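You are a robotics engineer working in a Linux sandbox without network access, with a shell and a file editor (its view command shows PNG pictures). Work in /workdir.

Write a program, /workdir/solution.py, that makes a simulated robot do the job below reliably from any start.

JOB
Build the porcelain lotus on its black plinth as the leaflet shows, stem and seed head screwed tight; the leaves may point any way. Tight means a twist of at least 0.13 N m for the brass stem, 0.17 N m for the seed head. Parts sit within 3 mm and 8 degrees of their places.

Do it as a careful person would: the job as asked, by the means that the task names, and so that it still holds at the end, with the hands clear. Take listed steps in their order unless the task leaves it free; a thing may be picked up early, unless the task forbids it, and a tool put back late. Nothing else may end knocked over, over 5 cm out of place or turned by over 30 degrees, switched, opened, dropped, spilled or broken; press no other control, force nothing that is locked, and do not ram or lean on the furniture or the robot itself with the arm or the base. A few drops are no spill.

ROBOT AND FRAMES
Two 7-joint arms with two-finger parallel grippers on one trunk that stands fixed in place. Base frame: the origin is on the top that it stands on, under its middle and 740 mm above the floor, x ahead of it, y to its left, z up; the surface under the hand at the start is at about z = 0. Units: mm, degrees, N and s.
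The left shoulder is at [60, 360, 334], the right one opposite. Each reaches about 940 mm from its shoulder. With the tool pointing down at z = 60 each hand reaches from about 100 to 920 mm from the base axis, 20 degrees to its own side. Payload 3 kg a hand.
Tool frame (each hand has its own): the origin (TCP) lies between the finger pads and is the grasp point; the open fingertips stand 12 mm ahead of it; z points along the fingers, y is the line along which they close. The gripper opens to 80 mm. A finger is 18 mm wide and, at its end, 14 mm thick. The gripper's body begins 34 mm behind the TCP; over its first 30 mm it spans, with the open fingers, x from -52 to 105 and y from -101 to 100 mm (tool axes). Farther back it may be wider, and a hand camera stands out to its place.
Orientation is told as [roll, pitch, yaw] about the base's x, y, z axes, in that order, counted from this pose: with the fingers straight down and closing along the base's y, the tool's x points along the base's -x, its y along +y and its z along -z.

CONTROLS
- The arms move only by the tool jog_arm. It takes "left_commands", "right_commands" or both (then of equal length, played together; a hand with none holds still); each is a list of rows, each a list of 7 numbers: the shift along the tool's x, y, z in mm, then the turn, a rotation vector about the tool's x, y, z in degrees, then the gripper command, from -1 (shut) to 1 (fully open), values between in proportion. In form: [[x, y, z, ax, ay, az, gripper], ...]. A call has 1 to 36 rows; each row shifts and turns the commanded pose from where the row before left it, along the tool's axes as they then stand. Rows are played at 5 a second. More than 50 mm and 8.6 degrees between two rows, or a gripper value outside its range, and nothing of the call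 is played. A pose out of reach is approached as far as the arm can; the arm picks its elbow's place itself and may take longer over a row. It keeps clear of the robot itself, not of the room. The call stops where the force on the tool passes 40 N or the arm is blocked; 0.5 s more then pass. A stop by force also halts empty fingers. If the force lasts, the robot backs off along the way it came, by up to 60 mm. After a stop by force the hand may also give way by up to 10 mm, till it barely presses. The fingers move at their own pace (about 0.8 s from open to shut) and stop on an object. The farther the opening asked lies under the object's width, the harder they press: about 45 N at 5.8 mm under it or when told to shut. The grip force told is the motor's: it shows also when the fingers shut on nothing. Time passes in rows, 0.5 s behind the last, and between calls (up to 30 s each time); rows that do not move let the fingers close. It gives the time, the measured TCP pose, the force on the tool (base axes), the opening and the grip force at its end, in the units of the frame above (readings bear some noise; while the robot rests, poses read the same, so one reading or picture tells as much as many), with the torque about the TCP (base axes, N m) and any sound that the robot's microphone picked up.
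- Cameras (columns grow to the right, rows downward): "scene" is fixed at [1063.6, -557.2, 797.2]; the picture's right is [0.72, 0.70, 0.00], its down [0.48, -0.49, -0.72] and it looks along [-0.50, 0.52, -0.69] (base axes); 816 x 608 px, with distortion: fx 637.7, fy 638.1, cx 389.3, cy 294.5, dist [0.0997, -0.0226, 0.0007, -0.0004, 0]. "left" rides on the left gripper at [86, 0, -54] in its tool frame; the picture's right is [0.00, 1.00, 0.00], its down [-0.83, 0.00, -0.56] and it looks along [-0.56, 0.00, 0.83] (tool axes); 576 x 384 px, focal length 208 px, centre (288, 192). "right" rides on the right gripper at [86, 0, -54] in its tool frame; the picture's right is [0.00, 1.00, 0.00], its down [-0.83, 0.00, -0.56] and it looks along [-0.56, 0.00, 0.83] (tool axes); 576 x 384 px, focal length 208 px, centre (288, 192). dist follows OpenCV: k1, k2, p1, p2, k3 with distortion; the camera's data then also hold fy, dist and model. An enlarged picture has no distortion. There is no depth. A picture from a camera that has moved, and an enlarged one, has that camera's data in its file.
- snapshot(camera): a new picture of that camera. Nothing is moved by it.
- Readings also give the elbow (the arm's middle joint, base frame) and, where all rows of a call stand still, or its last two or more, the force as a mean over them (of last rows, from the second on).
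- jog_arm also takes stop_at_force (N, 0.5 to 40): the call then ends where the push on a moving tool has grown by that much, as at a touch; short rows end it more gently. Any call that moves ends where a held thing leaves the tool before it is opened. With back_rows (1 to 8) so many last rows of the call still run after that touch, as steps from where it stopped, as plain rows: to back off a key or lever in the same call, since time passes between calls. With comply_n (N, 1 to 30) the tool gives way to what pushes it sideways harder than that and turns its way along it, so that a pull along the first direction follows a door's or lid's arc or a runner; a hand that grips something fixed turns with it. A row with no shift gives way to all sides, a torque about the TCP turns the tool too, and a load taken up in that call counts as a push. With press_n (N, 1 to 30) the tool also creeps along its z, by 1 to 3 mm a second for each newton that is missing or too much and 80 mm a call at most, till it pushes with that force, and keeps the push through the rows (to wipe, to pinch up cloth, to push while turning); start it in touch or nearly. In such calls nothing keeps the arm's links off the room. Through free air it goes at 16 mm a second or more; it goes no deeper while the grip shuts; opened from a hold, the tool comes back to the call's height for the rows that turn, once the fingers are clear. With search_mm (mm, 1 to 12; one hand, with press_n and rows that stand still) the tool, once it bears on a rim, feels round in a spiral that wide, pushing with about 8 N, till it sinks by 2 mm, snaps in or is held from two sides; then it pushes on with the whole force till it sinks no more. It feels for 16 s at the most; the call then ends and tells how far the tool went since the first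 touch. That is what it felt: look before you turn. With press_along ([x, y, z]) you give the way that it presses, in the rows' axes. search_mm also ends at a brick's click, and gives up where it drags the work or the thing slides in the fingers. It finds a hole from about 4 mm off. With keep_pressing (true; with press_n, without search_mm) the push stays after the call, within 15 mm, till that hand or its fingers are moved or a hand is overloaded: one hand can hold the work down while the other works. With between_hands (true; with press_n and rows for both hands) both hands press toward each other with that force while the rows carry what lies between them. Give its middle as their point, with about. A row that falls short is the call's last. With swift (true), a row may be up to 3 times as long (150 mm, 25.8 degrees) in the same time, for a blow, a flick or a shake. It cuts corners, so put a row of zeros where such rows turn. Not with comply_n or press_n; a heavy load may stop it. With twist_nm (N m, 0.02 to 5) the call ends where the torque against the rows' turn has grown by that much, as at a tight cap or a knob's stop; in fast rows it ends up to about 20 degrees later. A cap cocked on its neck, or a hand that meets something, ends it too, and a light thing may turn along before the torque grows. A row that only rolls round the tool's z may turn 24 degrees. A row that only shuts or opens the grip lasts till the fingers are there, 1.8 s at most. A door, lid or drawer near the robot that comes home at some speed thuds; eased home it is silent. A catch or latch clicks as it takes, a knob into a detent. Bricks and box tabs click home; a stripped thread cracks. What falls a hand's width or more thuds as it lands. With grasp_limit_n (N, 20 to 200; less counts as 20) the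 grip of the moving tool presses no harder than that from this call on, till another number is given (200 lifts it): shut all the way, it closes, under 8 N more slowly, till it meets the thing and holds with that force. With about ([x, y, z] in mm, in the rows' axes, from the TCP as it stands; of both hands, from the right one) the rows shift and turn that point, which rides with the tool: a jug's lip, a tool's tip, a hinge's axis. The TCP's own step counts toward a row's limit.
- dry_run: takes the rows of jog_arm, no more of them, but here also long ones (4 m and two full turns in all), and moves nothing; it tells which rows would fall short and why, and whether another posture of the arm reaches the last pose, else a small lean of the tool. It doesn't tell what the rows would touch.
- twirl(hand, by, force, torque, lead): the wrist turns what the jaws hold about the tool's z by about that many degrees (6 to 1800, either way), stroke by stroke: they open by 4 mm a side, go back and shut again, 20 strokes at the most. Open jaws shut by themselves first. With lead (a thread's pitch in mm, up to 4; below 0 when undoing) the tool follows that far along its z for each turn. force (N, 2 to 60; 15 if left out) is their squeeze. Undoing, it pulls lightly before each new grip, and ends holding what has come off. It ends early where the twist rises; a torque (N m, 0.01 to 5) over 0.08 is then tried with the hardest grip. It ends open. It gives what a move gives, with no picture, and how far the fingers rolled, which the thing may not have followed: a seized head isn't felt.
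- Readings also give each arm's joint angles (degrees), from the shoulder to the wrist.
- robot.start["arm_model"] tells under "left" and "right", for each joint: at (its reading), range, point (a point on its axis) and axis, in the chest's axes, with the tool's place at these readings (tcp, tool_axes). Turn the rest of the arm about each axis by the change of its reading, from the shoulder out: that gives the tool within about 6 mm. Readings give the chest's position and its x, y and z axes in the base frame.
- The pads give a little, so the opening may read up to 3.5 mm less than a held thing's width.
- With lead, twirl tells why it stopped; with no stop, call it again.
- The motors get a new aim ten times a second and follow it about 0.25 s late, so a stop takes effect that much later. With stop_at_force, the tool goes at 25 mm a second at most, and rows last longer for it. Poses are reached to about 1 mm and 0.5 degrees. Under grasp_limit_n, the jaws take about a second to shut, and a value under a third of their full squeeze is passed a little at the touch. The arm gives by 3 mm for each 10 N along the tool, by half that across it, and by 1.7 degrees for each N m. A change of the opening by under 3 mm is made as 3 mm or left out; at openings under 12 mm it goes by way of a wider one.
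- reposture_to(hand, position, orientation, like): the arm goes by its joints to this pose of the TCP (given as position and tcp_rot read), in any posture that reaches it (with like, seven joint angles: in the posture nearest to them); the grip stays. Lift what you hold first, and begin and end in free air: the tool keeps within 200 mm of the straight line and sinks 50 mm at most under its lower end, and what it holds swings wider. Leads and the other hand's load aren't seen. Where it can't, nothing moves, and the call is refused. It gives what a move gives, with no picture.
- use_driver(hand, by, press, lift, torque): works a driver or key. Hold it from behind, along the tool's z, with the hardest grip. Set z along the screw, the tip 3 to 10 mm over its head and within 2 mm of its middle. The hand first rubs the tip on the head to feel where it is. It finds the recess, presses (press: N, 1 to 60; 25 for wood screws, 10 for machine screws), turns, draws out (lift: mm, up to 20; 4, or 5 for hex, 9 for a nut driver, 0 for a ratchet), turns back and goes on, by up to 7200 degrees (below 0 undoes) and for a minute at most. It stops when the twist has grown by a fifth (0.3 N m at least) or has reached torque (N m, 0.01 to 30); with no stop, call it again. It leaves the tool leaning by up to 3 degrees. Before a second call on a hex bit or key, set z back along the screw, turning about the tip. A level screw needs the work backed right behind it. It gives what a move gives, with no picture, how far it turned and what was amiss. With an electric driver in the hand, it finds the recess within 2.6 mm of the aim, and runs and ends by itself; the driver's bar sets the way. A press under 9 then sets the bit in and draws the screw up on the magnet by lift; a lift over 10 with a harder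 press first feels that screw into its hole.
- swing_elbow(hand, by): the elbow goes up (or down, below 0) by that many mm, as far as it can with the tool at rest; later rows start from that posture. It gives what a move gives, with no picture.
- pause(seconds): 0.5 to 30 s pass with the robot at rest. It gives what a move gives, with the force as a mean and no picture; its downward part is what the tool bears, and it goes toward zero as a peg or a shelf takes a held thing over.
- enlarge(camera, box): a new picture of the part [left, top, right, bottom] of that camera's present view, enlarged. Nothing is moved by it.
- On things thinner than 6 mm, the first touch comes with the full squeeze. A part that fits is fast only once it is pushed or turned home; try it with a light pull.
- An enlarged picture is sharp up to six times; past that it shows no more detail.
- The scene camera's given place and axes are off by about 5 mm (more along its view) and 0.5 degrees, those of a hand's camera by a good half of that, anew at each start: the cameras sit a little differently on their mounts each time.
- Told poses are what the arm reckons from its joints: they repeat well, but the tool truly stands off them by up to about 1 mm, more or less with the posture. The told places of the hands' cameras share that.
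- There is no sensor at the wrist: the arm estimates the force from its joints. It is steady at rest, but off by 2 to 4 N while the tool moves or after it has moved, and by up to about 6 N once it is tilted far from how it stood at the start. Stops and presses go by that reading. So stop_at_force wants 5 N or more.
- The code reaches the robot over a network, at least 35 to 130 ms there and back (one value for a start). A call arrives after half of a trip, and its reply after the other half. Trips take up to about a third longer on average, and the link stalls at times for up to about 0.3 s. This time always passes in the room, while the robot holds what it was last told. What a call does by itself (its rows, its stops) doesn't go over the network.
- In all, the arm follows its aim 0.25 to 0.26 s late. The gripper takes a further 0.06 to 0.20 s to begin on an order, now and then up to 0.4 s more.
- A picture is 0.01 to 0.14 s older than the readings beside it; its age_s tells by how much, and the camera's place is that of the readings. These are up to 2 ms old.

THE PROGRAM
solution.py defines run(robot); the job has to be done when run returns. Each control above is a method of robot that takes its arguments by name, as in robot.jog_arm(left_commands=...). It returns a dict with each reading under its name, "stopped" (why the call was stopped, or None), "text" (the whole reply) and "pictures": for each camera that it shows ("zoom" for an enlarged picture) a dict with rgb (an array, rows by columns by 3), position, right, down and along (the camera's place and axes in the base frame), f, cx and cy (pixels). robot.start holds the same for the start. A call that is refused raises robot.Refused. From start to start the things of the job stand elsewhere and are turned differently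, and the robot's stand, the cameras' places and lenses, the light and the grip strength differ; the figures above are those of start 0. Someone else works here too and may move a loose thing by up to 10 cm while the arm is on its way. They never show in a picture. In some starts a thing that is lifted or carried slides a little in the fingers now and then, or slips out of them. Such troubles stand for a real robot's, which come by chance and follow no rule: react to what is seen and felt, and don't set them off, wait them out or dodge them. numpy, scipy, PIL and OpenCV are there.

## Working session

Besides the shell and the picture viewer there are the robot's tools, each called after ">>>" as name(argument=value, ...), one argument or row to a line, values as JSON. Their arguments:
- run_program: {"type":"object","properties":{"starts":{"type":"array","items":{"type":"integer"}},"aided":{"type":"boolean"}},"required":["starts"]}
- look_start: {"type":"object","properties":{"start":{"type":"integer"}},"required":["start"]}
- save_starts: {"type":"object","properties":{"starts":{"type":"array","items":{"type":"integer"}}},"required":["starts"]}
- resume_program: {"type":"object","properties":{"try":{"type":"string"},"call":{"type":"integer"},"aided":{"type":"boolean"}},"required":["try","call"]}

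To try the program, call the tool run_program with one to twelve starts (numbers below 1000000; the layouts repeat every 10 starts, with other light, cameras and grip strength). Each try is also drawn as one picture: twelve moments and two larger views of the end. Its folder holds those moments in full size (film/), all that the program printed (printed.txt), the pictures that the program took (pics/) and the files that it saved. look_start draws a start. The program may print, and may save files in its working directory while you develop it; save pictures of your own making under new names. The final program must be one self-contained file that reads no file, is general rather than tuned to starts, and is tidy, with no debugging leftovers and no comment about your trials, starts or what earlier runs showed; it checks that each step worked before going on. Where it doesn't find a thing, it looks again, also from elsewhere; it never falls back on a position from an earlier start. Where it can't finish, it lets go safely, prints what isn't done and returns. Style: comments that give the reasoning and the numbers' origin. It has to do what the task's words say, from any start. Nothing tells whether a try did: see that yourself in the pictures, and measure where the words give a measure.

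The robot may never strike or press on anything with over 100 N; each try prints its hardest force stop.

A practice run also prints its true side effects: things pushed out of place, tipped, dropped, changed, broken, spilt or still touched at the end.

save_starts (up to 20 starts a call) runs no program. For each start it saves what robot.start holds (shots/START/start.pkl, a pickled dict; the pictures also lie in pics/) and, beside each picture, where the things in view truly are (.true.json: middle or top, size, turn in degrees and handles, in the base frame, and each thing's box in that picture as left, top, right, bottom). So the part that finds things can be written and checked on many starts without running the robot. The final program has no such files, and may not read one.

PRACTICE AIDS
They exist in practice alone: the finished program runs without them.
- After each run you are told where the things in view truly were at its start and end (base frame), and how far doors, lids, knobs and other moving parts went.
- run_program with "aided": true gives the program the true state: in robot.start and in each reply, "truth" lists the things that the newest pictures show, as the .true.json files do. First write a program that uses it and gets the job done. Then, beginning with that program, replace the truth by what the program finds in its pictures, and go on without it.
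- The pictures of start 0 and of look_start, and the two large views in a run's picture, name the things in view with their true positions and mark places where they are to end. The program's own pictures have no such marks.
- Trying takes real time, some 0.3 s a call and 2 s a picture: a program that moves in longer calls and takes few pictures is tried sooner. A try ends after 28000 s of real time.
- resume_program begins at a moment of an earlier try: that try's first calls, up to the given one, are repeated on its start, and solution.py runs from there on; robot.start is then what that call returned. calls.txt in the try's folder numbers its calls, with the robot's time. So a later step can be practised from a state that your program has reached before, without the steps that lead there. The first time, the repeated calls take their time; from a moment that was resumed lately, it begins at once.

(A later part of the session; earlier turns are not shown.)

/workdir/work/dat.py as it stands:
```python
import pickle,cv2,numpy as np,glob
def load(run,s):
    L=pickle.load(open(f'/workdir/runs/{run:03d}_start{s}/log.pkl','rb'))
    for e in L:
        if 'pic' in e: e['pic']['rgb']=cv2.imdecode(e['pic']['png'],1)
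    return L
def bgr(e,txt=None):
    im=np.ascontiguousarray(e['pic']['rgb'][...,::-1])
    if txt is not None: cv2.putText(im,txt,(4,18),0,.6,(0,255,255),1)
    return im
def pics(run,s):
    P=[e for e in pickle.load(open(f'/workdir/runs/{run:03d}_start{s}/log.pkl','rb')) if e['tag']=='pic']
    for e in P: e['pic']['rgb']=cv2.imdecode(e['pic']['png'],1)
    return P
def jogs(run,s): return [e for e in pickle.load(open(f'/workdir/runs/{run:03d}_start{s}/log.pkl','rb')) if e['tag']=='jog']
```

```bash
cd /workdir/work; sed -n 255,335p src/job.py; cat src/hand.py
```

```text
        return hand.upright(yaw)

    def aim(self, hand):
        """The tool pose that would stand the held part, as it sits now, on the table under the post."""
        hand.look_in_hand()
        R = self.threading_axes(hand)
        return self.plinth.place - R @ hand.held.place, R

    def sight_post(self, hand):
        """The foot of the upright through the stud or the stem's tip, as this hand sees it."""
        shape, base = (TIP, PLINTH_TOP * UP) if self.stack else (STUD, 0 * UP)
        view = hand.zoom(self.plinth.place + base + shape[0, 2] * UP, 22)
        places = self.plinth.place + base + grid(steps(8, 0.8), steps(8, 0.8), [0])
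        place, axes = refine(shape, [view], *best_pose(shape, [view], places, LEVEL, 0.7), FLAT, reaches=(1, 1, 0.6, 0.4))
        if scores(shape, [view], place[None], LEVEL, 0.3)[0] > SURE:
            return place - base

    def approach(self, hand, top):
        """Looks at the post from 60 mm aside, where the held part does not hide it, then hovers over it."""
        for lookout in LOOKOUTS:
            R = self.threading_axes(hand)
            yaw, stem = hand.split(R)[0], hand.held.kind is STEM
            across = stem and hand.pitch_needed > 60        # then the rod runs under the camera
            aside = self.plinth.place + 60 * heading(yaw + 40 * across)
            steep = attitude(yaw, np.clip(hand.pitch_needed, 0, 40))
            over = top + 12 + 12 * stem                     # the stem may have slid a long way
            hand.move((aloft(aside), steep), (aside + over * UP - R @ hand.held.place, steep), step=35)
            post = self.sight_post(hand)
            if post is not None:
                self.plinth.place = post
                p, R = self.aim(hand)
                hand.move((p + (top + 12) * UP, R))
                return
            hand.rise()         # the plinth may have been moved
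            hand.move((np.array([500, 330 * hand.side, TRAVEL + 60]), steep))
            self.other(hand).to_lookout(lookout)
            self.find_plinth(self.other(hand), self.other(hand).survey())
            self.other(hand).to_lookout()
        raise Setback('the top of the stem is not to be seen')

    def feel_foot(self, hand):
        """Touches the stud beside the foot's hole, which tells how far the stem hangs from the hand."""
        p, R = hand.p, hand.R
        hand.move((p + 6.5 * R[:, 1], R))
        if not hand.go((hand.p - 22 * UP, R), stop_at_force=7):
            hand.held.place = hand.held.at(STUD_TOP - hand.held.moved(hand.p, hand.R).place[2])
        hand.move((hand.p + 8 * UP, R), (p * [1, 1, 0] + (hand.p[2] + 8) * UP, R))

    def lowest_base(self, hand):
        """How low the held part can be brought: onto its seat, unless the stem's tip meets the
        hand or the hand meets the parts below before that."""
        kind = hand.held.kind
        if kind in TURNS:
            return self.level + TURNS[kind] * LEAD - 0.5 * (kind is SEED_HEAD)
        body = (hand_points(hand.width) - hand.held.place) @ hand.held.axes
        radius, below = np.hypot(body[:, 0], body[:, 1]), self.stack[-1].kind
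        tops = self.level + (below.top - below.height) * (below is not STEM)
        outside, overhead = body[radius > kind.size, 2].min(), body[radius < 6, 2].min(initial=TIP_TOP)
        return max(self.level, tops + 4 - outside, TIP_TOP + 4 - overhead)

    def peck(self, hand, p, R, ledge, spread):
        """Lowers the held part, whose underside is at z = 0 for the TCP place p, past this ledge. Where
        it catches there, it is lifted and tried again in a spiral. Gives the p at which it went by."""
        lowest, above = self.lowest_base(hand), ledge + 4
        for offset in PECKS:
            tried = p + spread * offset
            hand.settle(tried + above * UP, R)
            arrived = hand.go((tried + (lowest - 3 * (hand.held.kind in TURNS)) * UP, R), stop_at_force=7)
            base = hand.p[2] - p[2]
            if arrived or base < max((ledge + lowest) / 2, ledge - 7):
                return tried
            above = base + 3
            hand.move((hand.p + 3 * UP, R))
            if hand.held.kind is STEM:      # each touch swings it a little between the pads
                p, R = self.aim(hand)

    def thread(self, hand):
        """Brings the held part down over the stud or the stem. These take it only from about 1 mm
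        off, and the stem's shoulder from half that."""
        kind = hand.held.kind
        top = TIP_TOP if self.stack else STUD_TOP


# ---------------------------------------------------------------- a hand with its camera

class Setback(Exception):
    """A step did not work."""


class OutOfReach(Setback):
    """A straight move ran into the arm's own limits."""


def hand_points(opening):
    """Points that fill the hand (tool frame), from boxes measured on its pictures."""
    w = opening / 2
    boxes = [((-9, 9), (w, w + 14), (-10, 9)), ((-9, 9), (w + 4, w + 28), (-35, -10)),      # finger
             ((-18, 18), (0, 101), (-107, -35)), ((-52, -18), (0, 17), (-81, -44)),         # palm, box on its back
             ((-40, 40), (0, 40), (-200, -107)), ((80, 108), (0, 13), (-80, -50))]          # wrist, camera
    stalk = np.linspace([29, 0, -88], [80, 0, -67], 20)
    half = np.vstack([stalk] + [grid(*[np.linspace(a, b, int((b - a) / 6) + 2) for a, b in box]) for box in boxes])
    return np.vstack([half, half * [1, -1, 1]])


TRAVEL = 255.0      # TCP height that carries any part over the stem's tip (211) and the stem over any part
LOOKOUTS = [(500, 330, 470, 22), (400, 330, 430, 34), (600, 330, 380, 16), (480, 520, 400, 22), (480, 150, 400, 22)]


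def aloft(point):
    return point + max(TRAVEL - point[2], 0) * UP


class Hand(Arm):
    """A lookout is a camera place (x, y on the hand's own side, z) and the hand's pitch. The
    first one shows that whole side of the table and is out of the other hand's way."""

    def __init__(self, robot, name):
        super().__init__(robot, name)
        self.mount = np.zeros(6)
        self.held = self.source = None      # the part in the tool's frame; the grasp that picked it up
        self.outward = np.zeros(3)          # the way out from under the flower
        told = View(robot.start['pictures'][name], self.mount)
        self.lens_place, self.lens_axes = self.R.T @ (told.eye - self.p), self.R.T @ told.axes
        self.f, self.centre = told.f, told.centre

    def play(self, rows, **options):
        complete = super().play(rows, **options)
        if self.held and (self.width < 3 or 'left the tool' in (self.reply['stopped'] or '')):
            kind, self.held = self.held.kind, None
            raise Setback(f'the {kind.name} slipped out')
        return complete

    def move(self, *poses, **options):
        """As go, but it has to arrive. After a press, or with the arm folded up, a call may end short."""
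        for _ in range(3):
            if not self.go(*poses, **options) and 'force' in self.reply['stopped']:
                break
            if np.linalg.norm(self.p - poses[-1][0]) < 4:
                return
            if not self.reply['stopped']:
                poses = poses[-1:]
        if 'out of reach' in self.reply['text']:
            raise OutOfReach(f'the {self.name} arm is at its limits')
        raise Setback(f'the {self.name} hand did not get through: {self.reply["stopped"]}')

    def escape(self, *poses, **options):
        """As move, on the way up and out. An arm that is too folded up for that goes by its joints."""
        try:
            self.move(*poses, **options)
        except OutOfReach:
            if self.p[2] < 110:     # it may sink by 50 mm on the way, and parts stand up to 53 mm high
                raise
            self.unwind()

    def unwind(self):
        """To the first lookout, in a posture like the one that the arm was handed over in."""
        x, y, z, pitch = LOOKOUTS[0]
        place = self.camera_at(np.array([x, y * self.side, z]), pitch)[0]
        self.read(self.robot.reposture_to(hand=self.name, position=place.tolist(), orientation=[0, pitch, 0],
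                                          like=self.easy_joints))

    def camera_at(self, place, pitch):
        R = attitude(0, pitch)
        return place - R @ self.lens_place, R

    def to_lookout(self, lookout=LOOKOUTS[0]):
        x, y, z, pitch = lookout
        pose = self.camera_at(np.array([x, y * self.side, z]), pitch)
        if np.linalg.norm(pose[0] - self.p) > 5:
            self.opening = 80.0
            self.escape(pose)
        if lookout is LOOKOUTS[0] and abs(self.joints[2]) > 45:     # the elbow has strayed; the forearm would sweep low
            self.unwind()

    def picture(self, box=None):
        """The camera's picture, whole or enlarged. Its told place gives the tool's pose anew."""
        time.sleep(0.4)         # the arm still creeps when a move returns
        if box is None:
            picture = self.robot.snapshot(camera=self.name)['pictures'][self.name]
        else:
            picture = self.robot.enlarge(camera=self.name, box=[int(v) for v in box])['pictures']['zoom']
        self.R = np.column_stack([picture['right'], picture['down'], picture['along']]) @ self.lens_axes.T
        self.p = picture['position'] - self.R @ self.lens_place
        return picture

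    def calibrate(self):
        """The camera sits a few mm off its told place, which is more than a bore forgives."""
        for lookout in LOOKOUTS:
            self.to_lookout(lookout)
            self.mount, score = mount_error(self.picture([144, 192, 432, 384]), self.p, self.R, self.opening)
            if score > 0.6:
                return
        raise Setback(f'the {self.name} camera does not show its fingers')

    def survey(self):
        return Survey(View(self.picture(), self.mount))

    def zoom(self, points, margin):
        """An enlarged view of these points and so many mm around them."""
        around = np.reshape(points, (-1, 1, 3)) + margin * np.vstack([np.eye(3), -np.eye(3)])
        q = ((around.reshape(-1, 3) - self.p) @ self.R - self.lens_place) @ self.lens_axes - self.mount[:3]
        pixels = self.centre + self.f * q[:, :2] / np.maximum(q[:, 2:], 1)
        low, high = pixels.min(0), pixels.max(0)
        half = np.clip(np.ceil(max((high - low) / [6, 4])), 16, 96) * np.array([3, 2])      # from 1 to 6 times
        middle = np.clip(np.round((low + high) / 2), half, [576, 384] - half)
        return View(self.picture([*(middle - half), *(middle + half)]), self.mount)

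    def stereo(self, points, margin):
        """Two views from 140 mm apart, with the fingers at travelling height. The arm cannot fold
        to bring the camera nearer than x = 340, nor stretch it more than 620 mm from the shoulder."""
        x, y, z = points.mean(0)
        views, pitch = [], np.interp(x, [290, 390], [45, 20])
        for dy in (70, -70) if self.p[1] > y else (-70, 70):
            ahead = self.shoulder[0] + np.sqrt(620 ** 2 - min(abs(y + dy - self.shoulder[1]), 550) ** 2)
            self.move(self.camera_at(np.array([np.clip(x - 50, 340, ahead), y + dy, max(TRAVEL + 95, z + 210)]), pitch))
            views.append(self.zoom(points, margin))
        return views

    def come_down(self, p, R, outward=np.zeros(3)):
        """From travelling height to this pose, straight down at `outward` from it and then inward."""
        self.move((aloft(p + outward), R))
        self.outward = outward
        self.move((p + outward, R), (p, R), step=25)

    def rise(self):
        """Up to travelling height."""
        clear, self.outward = self.p + self.outward, np.zeros(3)
        if self.p[2] < TRAVEL - 5:
            self.escape((clear, self.R), (aloft(clear), self.R))

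    def let_go(self):
        """Opens a little and draws back along the fingers. Opened by 6 mm, they may wedge in a bowl."""
        gap, self.held = 4 if self.held and self.held.kind in BOWLS else 8, None
        self.grip(self.width + gap)
        self.escape((self.p - 40 * self.R[:, 2], self.R), step=25)
        self.rise()

    def swivel(self, centre, degrees, advance=0.0):
        """Turns clockwise (from above) about the upright through centre, sinking by advance."""
        fractions = np.linspace(0, 1, int(abs(degrees) / 7.5) + 2)[1:]
        return self.go(*[(centre + turn(UP, -f * degrees) @ (self.p - centre) - f * advance * UP,
                          turn(UP, -f * degrees) @ self.R) for f in fractions])

    def look_in_hand(self):
        """Finds how the held part sits now: it may have slid or turned between the pads."""
        kind = self.held.kind
        shown = Part(LEAF_HUB if kind in LEAVES else kind, self.held.place, self.held.axes)     # the palm hides the blade
        view = self.zoom(shown.moved(self.p, self.R).points, 8)
        was = shown.moved(self.p, self.R)
        score, part = stem_in_hand(view, was, self.p, self.R) if kind is STEM else part_in_hand(view, was, self.R)
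        if score < 0.75 * SURE:        # the hand hides some of it
            raise Setback(f'the {kind.name} cannot be made out in the hand')
        self.held = Part(kind, part.place, part.axes).seen_from(self.p, self.R)

    def look_at(self, near):
        """The stem or the seed head between the open fingers. The stem's thread would mislead the
        fit from here, so it is left out, and the stem's height is taken as given."""
        kind, view = ROD if near.kind is STEM else near.kind, self.zoom(near.points, 8)
        places = near.place + grid(steps(9, 1), steps(9, 1), [0])[:, None]
        place, axes = best_pose(kind.shape[::2], [view], places, spins(kind.period, 4), 1.2)
        part = Part(kind, *refine(kind.shape, [view], place, axes, *((FLAT, ()) if kind is ROD else (np.eye(3), UP))))
        if part.score([view]) < SURE:
            raise Setback(f'the {kind.name} is no longer where it was')
        return Part(near.kind, part.place, part.axes)

    @property
    def pitch_needed(self):
        """The hand's pitch at which the held part stands upright."""
        return np.degrees(np.arctan2(self.held.axes[0, 2], -self.held.axes[2, 2]))

    def upright(self, yaw):
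        """Tool axes near this yaw that hold the part upright."""
        axis = self.held.axes[:, 2]
        if axis[2] < -np.cos(np.radians(1.5)):      # within what the fit can tell
            return attitude(yaw)
        R = attitude(yaw, self.pitch_needed)
        return righting(R @ axis, UP) @ R
```

```bash
cd /workdir/work; cat src/motion.py; cat src/dev.py; cat src/x_turn.py; cat build.sh; cat ed.py
```

```text
"""Builds the porcelain lotus on its plinth, with the two hand cameras as its only eyes.

Each part goes through the same steps: it is found by its colour in a survey of the table, its
outline is fitted in two enlarged views, the hand on its side picks it up, looks how it sits in the
fingers and threads it on, and a view from the side tells whether it reached its seat. The stem and
the seed head are then screwed down while the other hand holds the plinth. Whatever goes wrong on
the way is a Setback: the hands are cleared, and the part is looked for anew.

Lengths are in mm and angles in degrees; places and axes are in the base frame unless stated.
"""
import time
from dataclasses import dataclass
from itertools import product

import numpy as np
import cv2
from scipy.spatial.transform import Rotation

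UP = np.array([0.0, 0.0, 1.0])
DOWNWARD = np.diag([-1.0, 1.0, -1.0])       # the tool's axes at roll = pitch = yaw = 0


def turn(axis, degrees):
    return Rotation.from_rotvec(np.radians(degrees) * np.asarray(axis, float)).as_matrix()


def heading(degrees):
    """The level unit vector at this angle from the base's x."""
    return np.array([np.cos(np.radians(degrees)), np.sin(np.radians(degrees)), 0.0])


def wrap(angle, period=360.0):
    return (angle + period / 2) % period - period / 2


def righting(a, b):
    """The least rotation that turns direction a into direction b."""
    axis = np.cross(a, b)
    return turn(axis / (np.linalg.norm(axis) + 1e-12), np.degrees(np.arctan2(np.linalg.norm(axis), a @ b)))


def attitude(yaw, pitch=0.0):
    """Tool axes. With pitch > 0 the hand comes in from heading(yaw), camera on top."""
    return turn(UP, yaw) @ turn([0, 1, 0], pitch) @ DOWNWARD


class Arm:
    """Turns poses in the base frame into the rows that the robot takes, and keeps its last readings."""

    def __init__(self, robot, name):
        self.robot, self.name = robot, name
        self.side = 1 if name == 'left' else -1
        self.shoulder = np.array([60, 360 * self.side, 334])
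        self.opening = 80.0
        self.read(robot.start)
        self.easy_joints = self.joints

    def read(self, reply):
        self.reply = reply
        self.p = np.array(reply[self.name + '_position'], float)
        self.R = Rotation.from_euler('xyz', reply[self.name + '_tcp_rot'], degrees=True).as_matrix() @ DOWNWARD
        self.width, self.joints = reply[self.name + '_width'], list(reply[self.name + '_joint angles'])

    def wrists(self, places, R):
        """The wrist's centre lies 207 mm behind the TCP and 88 mm from the tool's axis, toward the shoulder."""
        behind = places - 207 * R[:, 2]
        across = (self.shoulder - behind) @ R[:, :2] @ R[:, :2].T
        return behind + 88 * across / np.linalg.norm(across, axis=-1, keepdims=True)

    def commands(self, rows):
        """Adds the gripper command, which runs from -1 to 1 over the 80 mm of opening."""
        return {self.name + '_commands': [[float(v) for v in (*row, self.opening / 40 - 1)] for row in rows]}

    def play(self, rows, **options):
        """Plays rows of shift and turn; tells whether all of them ran."""
        for i in range(0, len(rows), 36):
            self.read(self.robot.jog_arm(**self.commands(rows[i:i + 36]), **options))
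            if self.reply['stopped']:
                return False
        return True

    def split(self, R):
        """Yaw and lean of the tool. The yaw is counted within the last joint's range, whose
        middle lies about 75 degrees toward the other arm."""
        x, y, z, w = Rotation.from_matrix(R @ DOWNWARD).as_quat()
        middle = -75 * self.side
        yaw = middle + wrap(2 * np.degrees(np.arctan2(z, w)) - middle)
        return yaw, Rotation.from_matrix(turn(UP, -yaw) @ R @ DOWNWARD).as_rotvec(degrees=True)

    def rows(self, poses, step, swing):
        """Straight lines through the poses (position, axes), at most `step` mm and `swing` degrees a row."""
        rows, p, R = [], self.p, self.R
        for goal_p, goal_R in poses:
            start, (yaw0, lean0), (yaw1, lean1) = p, self.split(R), self.split(goal_R)
            veer = abs(np.cross(lean0, lean1)[2]) * np.pi / 360     # a lean that changes its way adds to the yaw
            angle = np.hypot(abs(yaw1 - yaw0) + veer, np.linalg.norm(lean1 - lean0))
            count = int(max(np.linalg.norm(goal_p - start) / step, angle / swing)) + 1
            for f in np.arange(1, count + 1) / count:
                next_p = start + f * (goal_p - start)
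                next_R = turn(UP, yaw0 + f * (yaw1 - yaw0)) @ turn(lean0 + f * (lean1 - lean0), 1) @ DOWNWARD
                rows.append([*(R.T @ (next_p - p)), *Rotation.from_matrix(R.T @ next_R).as_rotvec(degrees=True)])
                p, R = next_p, next_R
        return rows

    def go(self, *poses, step=45.0, **options):
        """A row may be 50 mm and 8.6 degrees at most."""
        return self.play(self.rows(poses, step, 8), **options)

    def reaches(self, *poses):
        return 'every row is in reach' in self.robot.dry_run(**self.commands(self.rows(poses, 120, 24)))['text']

    def settle(self, p, R):
        """A long move ends about 1 mm off; short ones take most of that away."""
        for _ in range(3):
            if not self.go((p, R)):
                return False
            if np.linalg.norm(self.p - p) < 0.45:
                break
        return True

    def grip(self, opening, **options):
        self.opening = float(np.clip(opening, 0, 80))
        self.play([[0] * 6], **options)

    def roll(self, degrees, advance=0.0):
        """Turns about the tool's z (clockwise from above) while advancing along it; 24 degrees a row at most."""
        count = int(abs(degrees) / 23.5) + 1
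        return self.play([[0, 0, advance / count, 0, 0, degrees / count]] * count)


# ---- development logging
import pickle, functools, traceback, time as _time
_LOG, _TXT, _CTX = [], open('log.txt', 'w'), ['']
np.set_printoptions(suppress=True, precision=2, linewidth=200)
_NAMES = {"leaf's hub": 'leaf', 'plinth': 'plinth', 'stem': 'brass', 'bead': 'bead', 'large leaf': 'large', 'small leaf': 'small lotus', 'sepal ring': 'sepal', 'widest ring': 'widest',
          'wide ring': 'wide p', 'narrow ring': 'narrow', 'smallest ring': 'smallest', 'seed head': 'seed'}
_ST = dict(clock=0, truth=None)
def note(*a):
    print(f"[{_ST['clock']:6.1f}]", *a, file=_TXT, flush=True)
def _ps(p): return f'{p.kind.name} {p.place} ax {np.degrees(p.axes[:, 2])} yaw {p.yaw:.1f}'
def _tr(kind, near):
    T = [t for t in _ST['truth'] or [] if _NAMES[kind.name] in t['name']]
    if not T: return ''
    t = min(T, key=lambda t: np.linalg.norm(np.array(t['centre']) - near)); return f"TRUE {t['centre']} yaw {t['yaw']} tilt {t['tilt']}"
class _Spy:
    def __init__(s, robot): s._r = robot
    def __getattr__(s, n):
        f = getattr(s._r, n)
        if n in ('start', 'Refused'): return f
        def g(**k):
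            r = f(**k)
            _ST['clock'] = r.get('clock', _ST['clock'])
            if _ST['clock'] > _ST.get('cap', 2000): raise RuntimeError('clock cap')
            if r.get('truth'): _ST['truth'] = r['truth']
            if n == 'jog_arm':
                h = 'left' if 'left_commands' in k else 'right'
                snd = [l for l in r['text'].split('\n') if 'sound' in l.lower()]
                _LOG.append(dict(tag='jog', ctx=_CTX[-1], hand=h, clock=r['clock'], rows=k[h + '_commands'], opts={a: b for a, b in k.items() if 'commands' not in a},
                                 r={a: b for a, b in r.items() if a not in ('pictures', 'truth')}))
                if r['stopped'] or snd or 'short' in r['text']: note('   jog', _CTX[-1], h, (r['stopped'] or '')[:60], snd, [l[:90] for l in r['text'].split('\n') if 'short' in l], r[h + '_position'], r[h + '_force'], r[h + '_width'])
            return r
        return g
def _wrap(owner, name, after=None):
    f = owner[name] if isinstance(owner, dict) else getattr(owner, name)
    @functools.wraps(f)
    def g(*a, **k):
        _CTX.append(name)
        try:
            r = f(*a, **k)
        except Setback as e:
            if not hasattr(e, 'told'): e.told = note('SETBACK in', name, e)
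            raise
        finally:
            _CTX.pop()
        if after: after(r, *a, **k)
        return r
    owner.__setitem__(name, g) if isinstance(owner, dict) else setattr(owner, name, g)
def _pic(pic, hand, box=None):
    d = {k: v for k, v in pic.items() if k != 'rgb'}; d['png'] = cv2.imencode('.jpg', pic['rgb'], [1, 96, cv2.IMWRITE_JPEG_SAMPLING_FACTOR, cv2.IMWRITE_JPEG_SAMPLING_FACTOR_444])[1]
    _ST['n'] = _ST.get('n', -1) + 1
    _LOG.append(dict(tag='pic', n=_ST['n'], ctx='/'.join(_CTX[1:]), hand=hand.name, p=hand.p.copy(), R=hand.R.copy(), width=hand.width, mount=hand.mount, pic=d, truth=_ST['truth'], clock=_ST['clock'],
                     held=hand.held and (hand.held.kind.name, hand.held.place.copy(), hand.held.axes.copy()), step=_ST.get('step')))
_wrap(Hand, 'picture', _pic)
_wrap(Hand, 'calibrate', lambda r, h: note('mount', h.name, h.mount))
_score = Part.score
def _sc(p, views):
    s = _score(p, views); _ST['score'] = s
    if _CTX[-1] not in ('recognise', 'part_in_hand'): note(f"  #{_ST['n']} {_CTX[-1]} {s:.2f}", _ps(p), _tr(p.kind, p.place))
    return s
Part.score = _sc
_wrap(globals(), 'recognise', lambda r, kind, views, near, table: note(f"  #{_ST['n']} recognise {kind.name} at {near.mean(0)} {r[0]:.2f}", r[1] and _ps(r[1]), _tr(kind, near.mean(0))))
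_wrap(globals(), 'part_in_hand', lambda r, *a: note(f"  #{_ST['n']} look_in_hand {r[0]:.2f}", _ps(r[1]), _tr(r[1].kind, r[1].place)))
_wrap(globals(), 'stem_in_hand')
_wrap(Hand, 'look_in_hand', lambda r, h: note('    held', _ps(h.held), 'w', h.width))
_wrap(Lotus, 'choose_grasp', lambda r, s, h, *a: note('  grasp', h.name, r[0], round(h.split(r[1])[0]), h.split(r[1])[1], 'out', r[2]))
_wrap(Lotus, 'pick_up', lambda r, s, h, *a: note('    picked', _ps(h.held), 'w', h.width, h.reply[h.name + '_grasp_force']))
_wrap(Lotus, 'sight_post', lambda r, s, h: note(f"  #{_ST['n']} post", r, 'plinth', s.plinth.place))
_wrap(Lotus, 'thread', lambda r, s, h: note('  threaded base', h.held.moved(h.p, h.R).place, 'lowest', round(s.lowest_base(h), 1), 'tcp', h.p, round(h.split(h.R)[0]), h.split(h.R)[1], h.reply[h.name + '_force']))
def _tq(r, h, *a):
    note('    turn', h.name, round(a[-2] if len(a) > 2 else a[-1] if np.ndim(a[0]) else a[0]), 'T', h.reply[h.name + '_ft_torque'], 'F', h.reply[h.name + '_force'], h.reply[h.name + '_grasp_force'], h.width, h.p)
_wrap(Hand, 'swivel', _tq); _wrap(Arm, 'roll', lambda r, h, *a: a[0] > 0 and _tq(r, h, *a))
_wrap(Lotus, 'hold_plinth', lambda r, s, h: note('  hold', h.name, h.p, h.reply[h.name + '_force']))
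_wrap(Lotus, 'feel_foot', lambda r, s, h: note('    felt', _ps(h.held)))
for _n in ('find', 'find_plinth', 'fit_plinth', 'inspect', 'screw', 'tighten_foot', 'tighten_head', 'put_back', 'set_aside', 'clear_hands', 'approach', 'line_up', 'true_up'): _wrap(Lotus, _n)
_wrap(Hand, 'unwind', lambda r, h: note('  UNWIND', h.name, h.p, np.round(h.joints), h.reply['stopped']))
for _n in ('survey', 'let_go', 'look_at'): _wrap(Hand, _n)
_add = Lotus.add
def _add2(s, kind, *a):
    pickle.dump(_LOG, open('log.pkl', 'wb'))
    _ST['step'] = (len(s.stack), kind.name); note('==', len(s.stack), kind.name, 'elbows', [h.reply[h.name + '_elbow'] for h in s.hands]); return _add(s, kind, *a)
Lotus.add = _add2
def _all(tag):
    note('ALL', tag, ' '.join(f"{t['name'][:10].replace(' ', '_')}:{t['centre'][2]:.0f}/{t['yaw']:.0f}/{t['tilt']}" for t in _ST['truth'] or [] if abs(t['centre'][1]) < 130 and 'leaflet' not in t['name']))
_wrap(Lotus, 'side_view', lambda r, s, h, k: _all('inspect'))
_wrap(Lotus, 'turn_ring', lambda r, s, h, ring, d: note('  TURN_RING', ring.kind.name, round(d, 1)))
def _rings(r, view, kinds, top):
    T = _ST['truth'] or []; P = [t['yaw'] - 90 for t in T if 'plinth' in t['name']] or [0]
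    def true(k): return [round(wrap(t['yaw'] - P[0] - PETAL_YAWS[k] - DRAG[k], k.period)) for t in T if _NAMES[k.name] in t['name']]
    note(f"  #{_ST['n']} RINGS plinth {P[0]:.0f} est", [round(wrap(p.yaw - P[0] - PETAL_YAWS[p.kind] - DRAG[p.kind], p.kind.period)) for p in r], 'true', sum([true(k) or ['?'] for k in [SEPALS] + [k for k in kinds if k is not SEPALS]], []))
_wrap(globals(), 'rings_from_above', _rings)
_wrap(Lotus, 'stroke', lambda r, s, *a: s.stack and _all('stroke'))
_run = run
def run(robot):
    try:
        _run(_Spy(robot))
        note('END')
    except Exception:
        note(traceback.format_exc()); print(traceback.format_exc()[-600:])
    finally:
        pickle.dump(_LOG, open('log.pkl', 'wb'))

# ---- rings are turned on purpose and have to be put right
if 7000 <= _START < 8000:
    _ST['cap'] = 2200
    _rng, _true_up = _random.Random(_START), Lotus.true_up
    def _tu(s, hand):
        _true_up(s, hand)
        kinds = [p.kind for p in s.stack if p.kind in RINGS] or [SEPALS]
        todo = kinds if len(kinds) == 4 else [_rng.choice(kinds)]
        for k in todo:
            view = hand.zoom(s.plinth.at(s.level), kinds[0].reach + 10)
            ring = [r for r in rings_from_above(view, kinds, s.plinth.at(s.level)) if r.kind is k][0]
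            note('PERTURB', k.name)
            s.turn_ring(hand, ring, _rng.choice([-1, 1]) * _rng.uniform(6, 0.48 * k.period))
            _true_up(s, hand)
    Lotus.true_up = _tu
# ---- bowls are gripped aslant
if 7500 <= _START < 8000:
    for _k in BOWLS: GRIPS[_k].pitches = (-22, 0, 14)
#!/bin/sh
cd /workdir/work/src
if [ "$1" = final ]; then cat motion.py vision.py parts.py hand.py job.py > ../../solution.py
else cat motion.py vision.py parts.py hand.py job.py dev.py $1 > ../../solution.py; fi
python3 -m py_compile ../../solution.py && wc -l ../../solution.py
def sub(path, a, b, n=1):
    path='/workdir/work/src/'+path+'.py' if '.' not in path else path
    s=open(path).read()
    assert s.count(a)>=1, (path, a[:60])
    assert n==0 or s.count(a)==1, ('ambiguous', path, a[:60])
    open(path,'w').write(s.replace(a,b))
def cut(path, start, end, new):
    path='/workdir/work/src/'+path+'.py'
    s=open(path).read(); a=s.index(start); b=s.index(end,a) if end else len(s)
    open(path,'w').write(s[:a]+new+s[b:])
```

```bash
cd /workdir/work; cat st_walk.py; cat st_w2.py; head -80 w2.txt; cat jl.py; cat lib.py
```

```text
import glob,re,sys,numpy as np
np.set_printoptions(suppress=True,precision=1,linewidth=200)
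def V(s): return np.array([float(x) for x in s.replace(',',' ').split()])
for f in sorted(sum([glob.glob(f'../runs/{r}_*/log.txt') for r in sys.argv[1:]],[])):
    T=open(f).read().split('== 1 ')[0]
    E=[];U=[];D=[];F=[];g=0;mount=re.findall(r'mount right \[(.*?)\]',T)
    for l in T.split('\n'):
        m=re.search(r'look_at \S+ stem \[(.*?)\].*TRUE \[(.*?)\]',l)
        if m: E.append(V(m[1])[:2]);U.append(V(m[2])[:2])
        m=re.search(r'turn \w+ 2\d\d T .*F \[(.*?)\] (\S+) \S+ \[(.*?)\]',l)
        if m and E: D.append(V(m[3])[:2]-E[-1]);F.append(V(m[1])[:2]);g=m[2]
    if len(E)<7: continue
    E,U=np.array(E[:7]),np.array(U[:7]); fin=re.findall(r'inspect \S+ stem .*TRUE \[(.*?)\]',T)
    print(f[8:-8].ljust(14),'y0',U[0][1],'walk',U[-1]-U[0],'bias',(E-U).mean(0),'tcp-cmd',np.mean(D[:6],0),'F',np.mean(F[:6],0),'grip',g,'foot',V(fin[0])[:2]-U[-1] if fin else '', 'mount',V(mount[0])[:3])
from lib import *
np.set_printoptions(suppress=True,precision=1,linewidth=200)
for run,s,t1 in [(35,7506,150),(33,147,100),(33,141,80)]:
    print('---',s)
    for j in jogs(run,s):
        if 47<j['clock']<t1 and j['ctx'] in('hold_plinth','stroke','roll','swivel','tighten_foot','screw'):
            r=j['r']; rows=np.array(j['rows'])
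            print('%.1f'%j['clock'],j['ctx'][:6].ljust(6),j['hand'][0],'g%.0f'%((rows[-1,6]+1)*40),'L',np.array(r['left_position']),np.array(r['left_force']),'R',np.array(r['right_position']),np.array(r['right_force']),r['right_width'],'j3 %.0f j7 %.0f'%(r['right_joint angles'][2],r['right_joint angles'][6]))
--- 7506
48.9 hold_p l g68 L [471.3 69.2 42.6] [ 2.2 -1.4 2.1] R [472.2 40.4 254.7] [ 0.2 1.4 -0.2] 16.0 j3 18 j7 69
50.6 hold_p l g68 L [473. 68.3 42.6] [ 1. -0.9 21.5] R [472.1 40.4 254.8] [ 0.3 1.4 -0.2] 16.0 j3 18 j7 69
57.3 screw r g38 L [473. 68.4 42.6] [ 1. -1. 20.7] R [470. 40. 263.9] [ 0.4 1.3 -0.4] 38.0 j3 38 j7 -170
60.8 screw r g38 L [473. 68.4 42.6] [ 0.9 -0.8 21.5] R [469.9 40.8 190.6] [2.1 0.5 0.3] 38.0 j3 36 j7 -165
62.1 stroke r g38 L [473. 68.4 42.6] [ 0.9 -0.9 21.3] R [468.9 39.1 189.4] [2.3 0.6 0.1] 38.0 j3 36 j7 -165
62.8 stroke r g38 L [473. 68.4 42.6] [ 0.8 -0.9 21.8] R [469.2 38.8 189.8] [ 2.4 0.5 -1.1] 38.0 j3 36 j7 -166
63.5 stroke r g38 L [473. 68.4 42.6] [ 0.9 -1. 21.6] R [468.5 37.6 190. ] [ 3. 0.7 -1.4] 38.0 j3 36 j7 -166
64.7 stroke r g0 L [473.1 68.3 42.6] [ 1. -0.7 22.1] R [468.1 37.9 189.8] [ 2.4 1.4 -2.1] 7.9 j3 36 j7 -166
67.5 roll r g0 L [473.1 68.4 42.8] [ 1.2 -0.8 23.2] R [473.3 35.2 189.3] [ 8.1 -2.7 -1.5] 7.9 j3 6 j7 62
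69.0 stroke r g22 L [473. 68.4 42.5] [ 1.1 -0.8 22. ] R [473.3 35.1 189.2] [ 0.6 0.1 -1.5] 22.0 j3 6 j7 62
71.8 roll r g22 L [473. 68.4 42.5] [ 1. -0.8 22.4] R [468.7 37.8 188.5] [-0.4 -0.2 -2.1] 22.0 j3 39 j7 -165
73.0 stroke r g22 L [473. 68.4 42.5] [ 1. -0.7 22.2] R [470.4 34.4 188.8] [ 0.5 1.1 -1.5] 22.0 j3 39 j7 -165
73.7 stroke r g22 L [473. 68.4 42.5] [ 1.1 -0.7 22. ] R [470.3 34.4 189. ] [ 0.4 0.9 -1.3] 22.0 j3 38 j7 -165
74.5 stroke r g22 L [473. 68.4 42.5] [ 1. -0.7 22.1] R [471.6 33.8 189. ] [ 0.3 0.9 -1.1] 22.0 j3 38 j7 -165
75.4 stroke r g0 L [473. 68.4 42.5] [ 1. -0.7 22.2] R [470.9 34.7 189. ] [-1.5 3. -0.6] 7.9 j3 39 j7 -165
78.2 roll r g0 L [473. 68.4 42.5] [ 1. -0.6 22.3] R [473.7 34.1 188.3] [ 7.2 4.6 -1. ] 7.9 j3 8 j7 62
79.6 stroke r g22 L [473. 68.4 42.5] [ 1. -0.8 22.1] R [473.7 34.1 188.4] [ 1. 0.9 -1.2] 22.0 j3 8 j7 62
82.3 roll r g22 L [473. 68.4 42.5] [ 1. -0.6 22. ] R [471.1 34.3 188. ] [-0.2 0.1 -1.8] 22.0 j3 40 j7 -164
83.6 stroke r g22 L [473. 68.4 42.5] [ 1.1 -0.6 22.2] R [471.5 33.2 187.7] [-0.1 -0.4 -2. ] 22.0 j3 40 j7 -164
84.3 stroke r g22 L [473. 68.4 42.5] [ 1. -0.6 22.2] R [471.5 33.2 187.6] [-0.1 -0.3 -2.1] 22.0 j3 40 j7 -164
85.0 stroke r g22 L [473. 68.4 42.5] [ 1.1 -0.6 22.1] R [471. 31.9 188.9] [ 0.2 -0.6 -1.7] 22.0 j3 40 j7 -164
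86.2 stroke r g0 L [473. 68.4 42.5] [ 1. -0.7 22. ] R [470.2 32.5 189.1] [-1. 1.3 -2. ] 7.9 j3 41 j7 -164
88.9 roll r g0 L [473.1 68.4 42.8] [ 1.1 -0.4 22.7] R [474.9 29.4 188.6] [ 7.6 -4.1 -1. ] 7.9 j3 9 j7 63
90.3 stroke r g22 L [473. 68.3 42.5] [ 1.4 -0.7 22.3] R [474.4 29.6 188.4] [ 1.8 -0.6 -1.1] 22.0 j3 9 j7 63
93.0 roll r g22 L [473. 68.4 42.5] [ 1.3 -0.7 21.9] R [470.9 32.4 187.7] [0.9 1.6 0.1] 22.0 j3 42 j7 -164
94.3 stroke r g22 L [473. 68.4 42.5] [ 1.4 -0.7 22.2] R [472. 28.3 187.3] [ 1. 1.9 -0.3] 22.0 j3 42 j7 -164
95.4 stroke r g0 L [473. 68.4 42.5] [ 1.2 -0.7 22.2] R [471.7 28.6 187.4] [-0.3 2.8 -0.5] 7.9 j3 42 j7 -164
98.2 roll r g0 L [473. 68.4 42.5] [ 1.3 -0.9 22.5] R [475.7 27.5 186.6] [ 5. -0.6 0. ] 7.9 j3 10 j7 63
99.5 stroke r g22 L [473. 68.4 42.5] [ 1.5 -0.7 22.1] R [476. 27.4 186.7] [-2.8 0.4 -0.2] 22.0 j3 10 j7 63
102.3 roll r g22 L [473. 68.4 42.5] [ 1.4 -0.7 22.1] R [472.1 28.1 186.3] [ 0.9 1.9 -1.2] 22.0 j3 45 j7 -163
103.5 stroke r g22 L [473. 68.4 42.5] [ 1.4 -0.7 22.1] R [473.6 27. 186.5] [ 0.5 1.7 -1. ] 22.0 j3 45 j7 -164
104.2 stroke r g22 L [473. 68.4 42.5] [ 1.2 -0.6 22.2] R [472.8 25.8 186.4] [ 0.5 0.8 -1.1] 22.0 j3 45 j7 -163
105.0 stroke r g22 L [473. 68.4 42.5] [ 1.4 -0.7 22.1] R [473.5 25.8 186.4] [ 1.4 0.8 -1.5] 22.0 j3 45 j7 -163
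105.9 stroke r g0 L [473. 68.4 42.5] [ 1.3 -0.8 22.2] R [472.8 26.3 186.6] [-0.6 3.4 -1.3] 7.9 j3 45 j7 -163
108.7 roll r g0 L [473.1 68.4 42.7] [ 1. -0.4 22.7] R [476.1 25.6 185.9] [ 7.2 2.7 -1.5] 7.9 j3 12 j7 63
110.0 stroke r g22 L [473. 68.4 42.5] [ 1.4 -0.6 22. ] R [476.2 25.6 185.9] [-0.7 1.6 -1.4] 22.0 j3 12 j7 63
112.8 roll r g22 L [473. 68.4 42.5] [ 1.4 -0.7 22.1] R [472.9 26.1 185.2] [-0.1 0. -0.5] 22.0 j3 45 j7 -164
114.0 stroke r g22 L [473. 68.4 42.5] [ 1.4 -0.7 22.2] R [474.2 25.4 185.2] [-0.2 0.3 -0.5] 22.0 j3 45 j7 -163
114.7 stroke r g22 L [473. 68.5 42.5] [ 1.3 -0.5 21.8] R [473.9 24.3 185.9] [ 0.4 0.6 -0.4] 22.0 j3 45 j7 -164
115.9 stroke r g0 L [473. 68.4 42.5] [ 1.3 -0.7 22.1] R [473.4 24.6 186. ] [ 0.1 3.7 -0.6] 7.9 j3 45 j7 -164
118.7 roll r g0 L [473. 68.4 42.5] [ 1.4 -0.7 22. ] R [475.2 23.6 185.4] [5.2 0. 1.4] 7.9 j3 12 j7 62
119.9 stroke r g22 L [473. 68.4 42.5] [ 1.5 -0.7 21.9] R [473.9 24. 184.8] [ 1.2 1.4 -0.1] 22.0 j3 12 j7 63
122.6 roll r g22 L [473. 68.4 42.5] [ 1.3 -0.6 21.9] R [473.5 23.8 185.2] [ 1.5 0.2 -0.7] 22.0 j3 45 j7 -164
124.2 screw r g22 L [473. 68.4 42.5] [ 1.4 -0.8 21.8] R [473.6 23.9 254.4] [ 0.9 0.9 -2.2] 22.0 j3 50 j7 -169
132.0 tighte r g36 L [473.1 68.4 42.5] [ 1.3 -0.6 21.8] R [498.9 -94.1 254.8] [ 0.1 2. -1.2] 36.0 j3 16 j7 43
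134.3 tighte r g36 L [473.1 69.3 42.5] [ 1.6 -0.3 22.1] R [484.6 -28.3 45.9] [-0.9 1.5 -0.3] 36.0 j3 21 j7 21
136.6 tighte r g36 L [473.2 69.2 42.5] [ 1.5 -0.4 22.1] R [476.6 12.1 46.5] [ 1. -1. 1.] 36.0 j3 23 j7 21
137.3 tighte r g36 L [473.2 69.1 42.5] [ 1.5 -0.4 22.1] R [476.7 12.6 46.2] [-0.6 -8. 4.3] 36.0 j3 23 j7 21
138.1 tighte r g36 L [473.2 69.1 42.5] [ 1.5 -0.3 21.8] R [476.5 13. 46.3] [ 2.3 -12. 5.1] 36.0 j3 23 j7 21
138.8 tighte r g36 L [473.2 69.2 42.5] [ 1.6 -0.5 21.7] R [471.9 21.8 45.1] [-0.7 -3.1 -0.2] 36.0 j3 24 j7 21
139.8 tighte r g0 L [473.2 69.2 42.5] [ 1.6 -0.5 22. ] R [472.7 22. 45. ] [ 1.1 -0.2 0.4] 22.9 j3 24 j7 21
141.1 swivel r g0 L [473.2 69.1 42.5] [ 1.6 -0.4 22. ] R [469.6 23.7 45.1] [-6.7 0.4 -1.6] 23.2 j3 28 j7 4
142.5 tighte r g36 L [473.2 69.2 42.5] [ 1.6 -0.4 22.1] R [469.6 23.7 45.3] [ 0.4 0.7 -1.8] 36.2 j3 28 j7 4
143.7 tighte r g36 L [473.2 69.2 42.5] [ 1.6 -0.4 22. ] R [478.5 14.6 46.4] [-0.7 1.3 -1.6] 36.2 j3 24 j7 21
144.5 tighte r g36 L [473.2 69.2 42.5] [ 1.6 -0.3 22. ] R [475.9 15.7 45.6] [-0.3 1.1 -0.8] 36.2 j3 24 j7 20
145.2 tighte r g36 L [473.2 69.2 42.5] [ 1.7 -0.4 22.2] R [474.8 15.8 45.9] [-0.5 0.9 -0.7] 36.2 j3 24 j7 21
146.3 tighte r g0 L [473.2 69.2 42.5] [ 1.6 -0.5 22.1] R [474.7 15.8 46. ] [-0.3 1.6 -0.5] 0.0 j3 24 j7 21
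--- 147
47.2 hold_p l g68 L [472. 18. 48.2] [-1.6 2.4 -1.3] R [470.8 -9.9 254.4] [ 0.8 -1.3 -0.5] 16.0 j3 19 j7 64
49.8 hold_p l g68 L [472.2 18.3 41.5] [-1.4 1.5 -0.3] R [470.7 -9.6 254.4] [ 0.7 -1.4 -0.4] 16.0 j3 19 j7 64
51.5 hold_p l g68 L [474.6 16.7 41.2] [-2.3 1. 21.4] R [470.7 -9.6 254.6] [ 0.8 -1.3 -0.5] 16.0 j3 19 j7 64
58.3 screw r g38 L [474.6 16.7 41.2] [-2.2 1. 21.4] R [470.7 -10.1 263.4] [-0.8 -2. -0.6] 38.0 j3 27 j7 -179
61.8 screw r g38 L [474.6 16.7 41.2] [-2.2 0.9 21.5] R [471.4 -10. 190.2] [-0.5 -2. 1.1] 38.0 j3 26 j7 -174
63.0 stroke r g38 L [474.6 16.7 41.2] [-2.2 1.1 21.4] R [469.5 -10.1 189.2] [ 0.5 -1.1 -0.1] 38.0 j3 26 j7 -174
63.8 stroke r g38 L [474.6 16.7 41.2] [-2.1 1. 21.6] R [470.4 -11. 190.3] [-0.4 -1.2 -0.1] 38.0 j3 26 j7 -175
64.6 stroke r g38 L [474.6 16.7 41.2] [-2.1 1.1 21.4] R [469.3 -9.9 190.2] [ 0.9 -1.7 0.7] 38.0 j3 26 j7 -174
66.3 stroke r g0 L [474.6 16.7 41.2] [-2.2 1.1 21.2] R [469.7 -10.8 189.7] [ 1.3 -2.6 0.4] 7.9 j3 26 j7 -174
69.1 roll r g0 L [474.6 16.7 41.1] [-2.2 1.1 21.5] R [470.2 -11.8 188.7] [ 1.4 -8. -0.2] 7.9 j3 5 j7 59
70.9 stroke r g22 L [474.6 16.7 41.2] [-2.2 1. 21.3] R [470. -12.7 188.9] [ 1.7 -1.2 0. ] 21.9 j3 5 j7 59
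73.7 roll r g22 L [474.6 16.7 41.2] [-2.2 1.2 21.6] R [469.3 -9.9 188.6] [-0.5 -2.6 0.3] 21.9 j3 30 j7 -173
75.0 stroke r g22 L [474.6 16.7 41.2] [-2.2 1. 21.3] R [469.3 -13. 188.8] [ 0.7 -1.3 -0.6] 21.9 j3 30 j7 -174
76.3 stroke r g0 L [474.6 16.7 41.2] [-2.2 1.1 21. ] R [469.1 -13.1 188.9] [ 0.5 -1.8 -0.5] 8.0 j3 30 j7 -174
79.1 roll r g0 L [474.6 16.7 41.2] [-2.1 1.2 21.7] R [469.3 -13.7 188.1] [-0.4 -2.6 0.9] 8.0 j3 8 j7 59
80.0 stroke r g22 L [474.6 16.6 41.1] [-2.1 0.6 20.5] R [468.6 -13.1 188.1] [ 0.2 -2.6 -0.1] 22.0 j3 8 j7 58
82.8 roll r g22 L [474.6 16.7 41.2] [-2.1 1. 21.5] R [468.9 -13.4 188.1] [-0.8 -0.8 -0.2] 22.0 j3 28 j7 -175
84.1 stroke r g22 L [474.6 16.7 41.2] [-2.1 1. 21.5] R [468.9 -14.6 186.9] [-0.6 -1.4 0.2] 22.0 j3 28 j7 -174
84.8 stroke r g22 L [474.6 16.7 41.2] [-2.2 1.1 21.4] R [468.3 -14.2 188.6] [-0.4 -1.1 0.9] 22.0 j3 28 j7 -174
86.2 stroke r g0 L [474.6 16.7 41.1] [-2. 1. 21.5] R [468.2 -14.5 188.7] [ 0.6 -4.2 1.4] 8.0 j3 28 j7 -174
89.0 roll r g0 L [474.6 16.7 41.2] [-2.1 1.1 21.7] R [468.7 -15.2 187.9] [ 1.9 -4.9 -1.8] 8.0 j3 7 j7 59
import sys; from dat import *
np.set_printoptions(suppress=True, precision=1, linewidth=200)
run,s,t0,t1=int(sys.argv[1]),int(sys.argv[2]),float(sys.argv[3]),float(sys.argv[4])
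for e in jogs(run,s):
    if t0<=e['clock']<=t1:
        h=e['hand'];r=e['r']; rows=np.array(e['rows'])
        print(f"{e['clock']:6.1f}",e['ctx'][:10],h[0],len(rows),rows[:,:6].sum(0),round((rows[-1,6]+1)*40,1),e['opts'] or '', '->',r[h+'_position'],r[h+'_tcp_rot'],'F',r[h+'_force'],r[h+'_width'],(r['stopped'] or '')[-30:])
import sys,os; sys.path.insert(0,'/workdir/work')
from dat import *; from mont import mont
def use(*names,g=None):
    g=g if g is not None else sys._getframe(1).f_globals
    for n in names: exec(compile(open(f'/workdir/work/src/{n}.py').read(),n,'exec'),g)
def draw(g,view,shape,p,R,crop=None,im=None,col=(0,255,0)):
    im=np.ascontiguousarray(np.uint8(view.rgb)[...,::-1]) if im is None else im
    px,n,f=g['trace'](shape,view,p[None],R[None])
    for u,ok in zip(px[0],f[0]):
        if ok and abs(u).max()<3000: cv2.circle(im,tuple(np.int32(u*16)),16,col,-1,cv2.LINE_AA,4)
    if crop:
        c=px[0].mean(0); h=int(max(np.ptp(px[0],axis=0).max()*.5*crop,20)); im=cv2.getRectSubPix(im,(2*h,2*h),(float(c[0]),float(c[1])))
    return im
```

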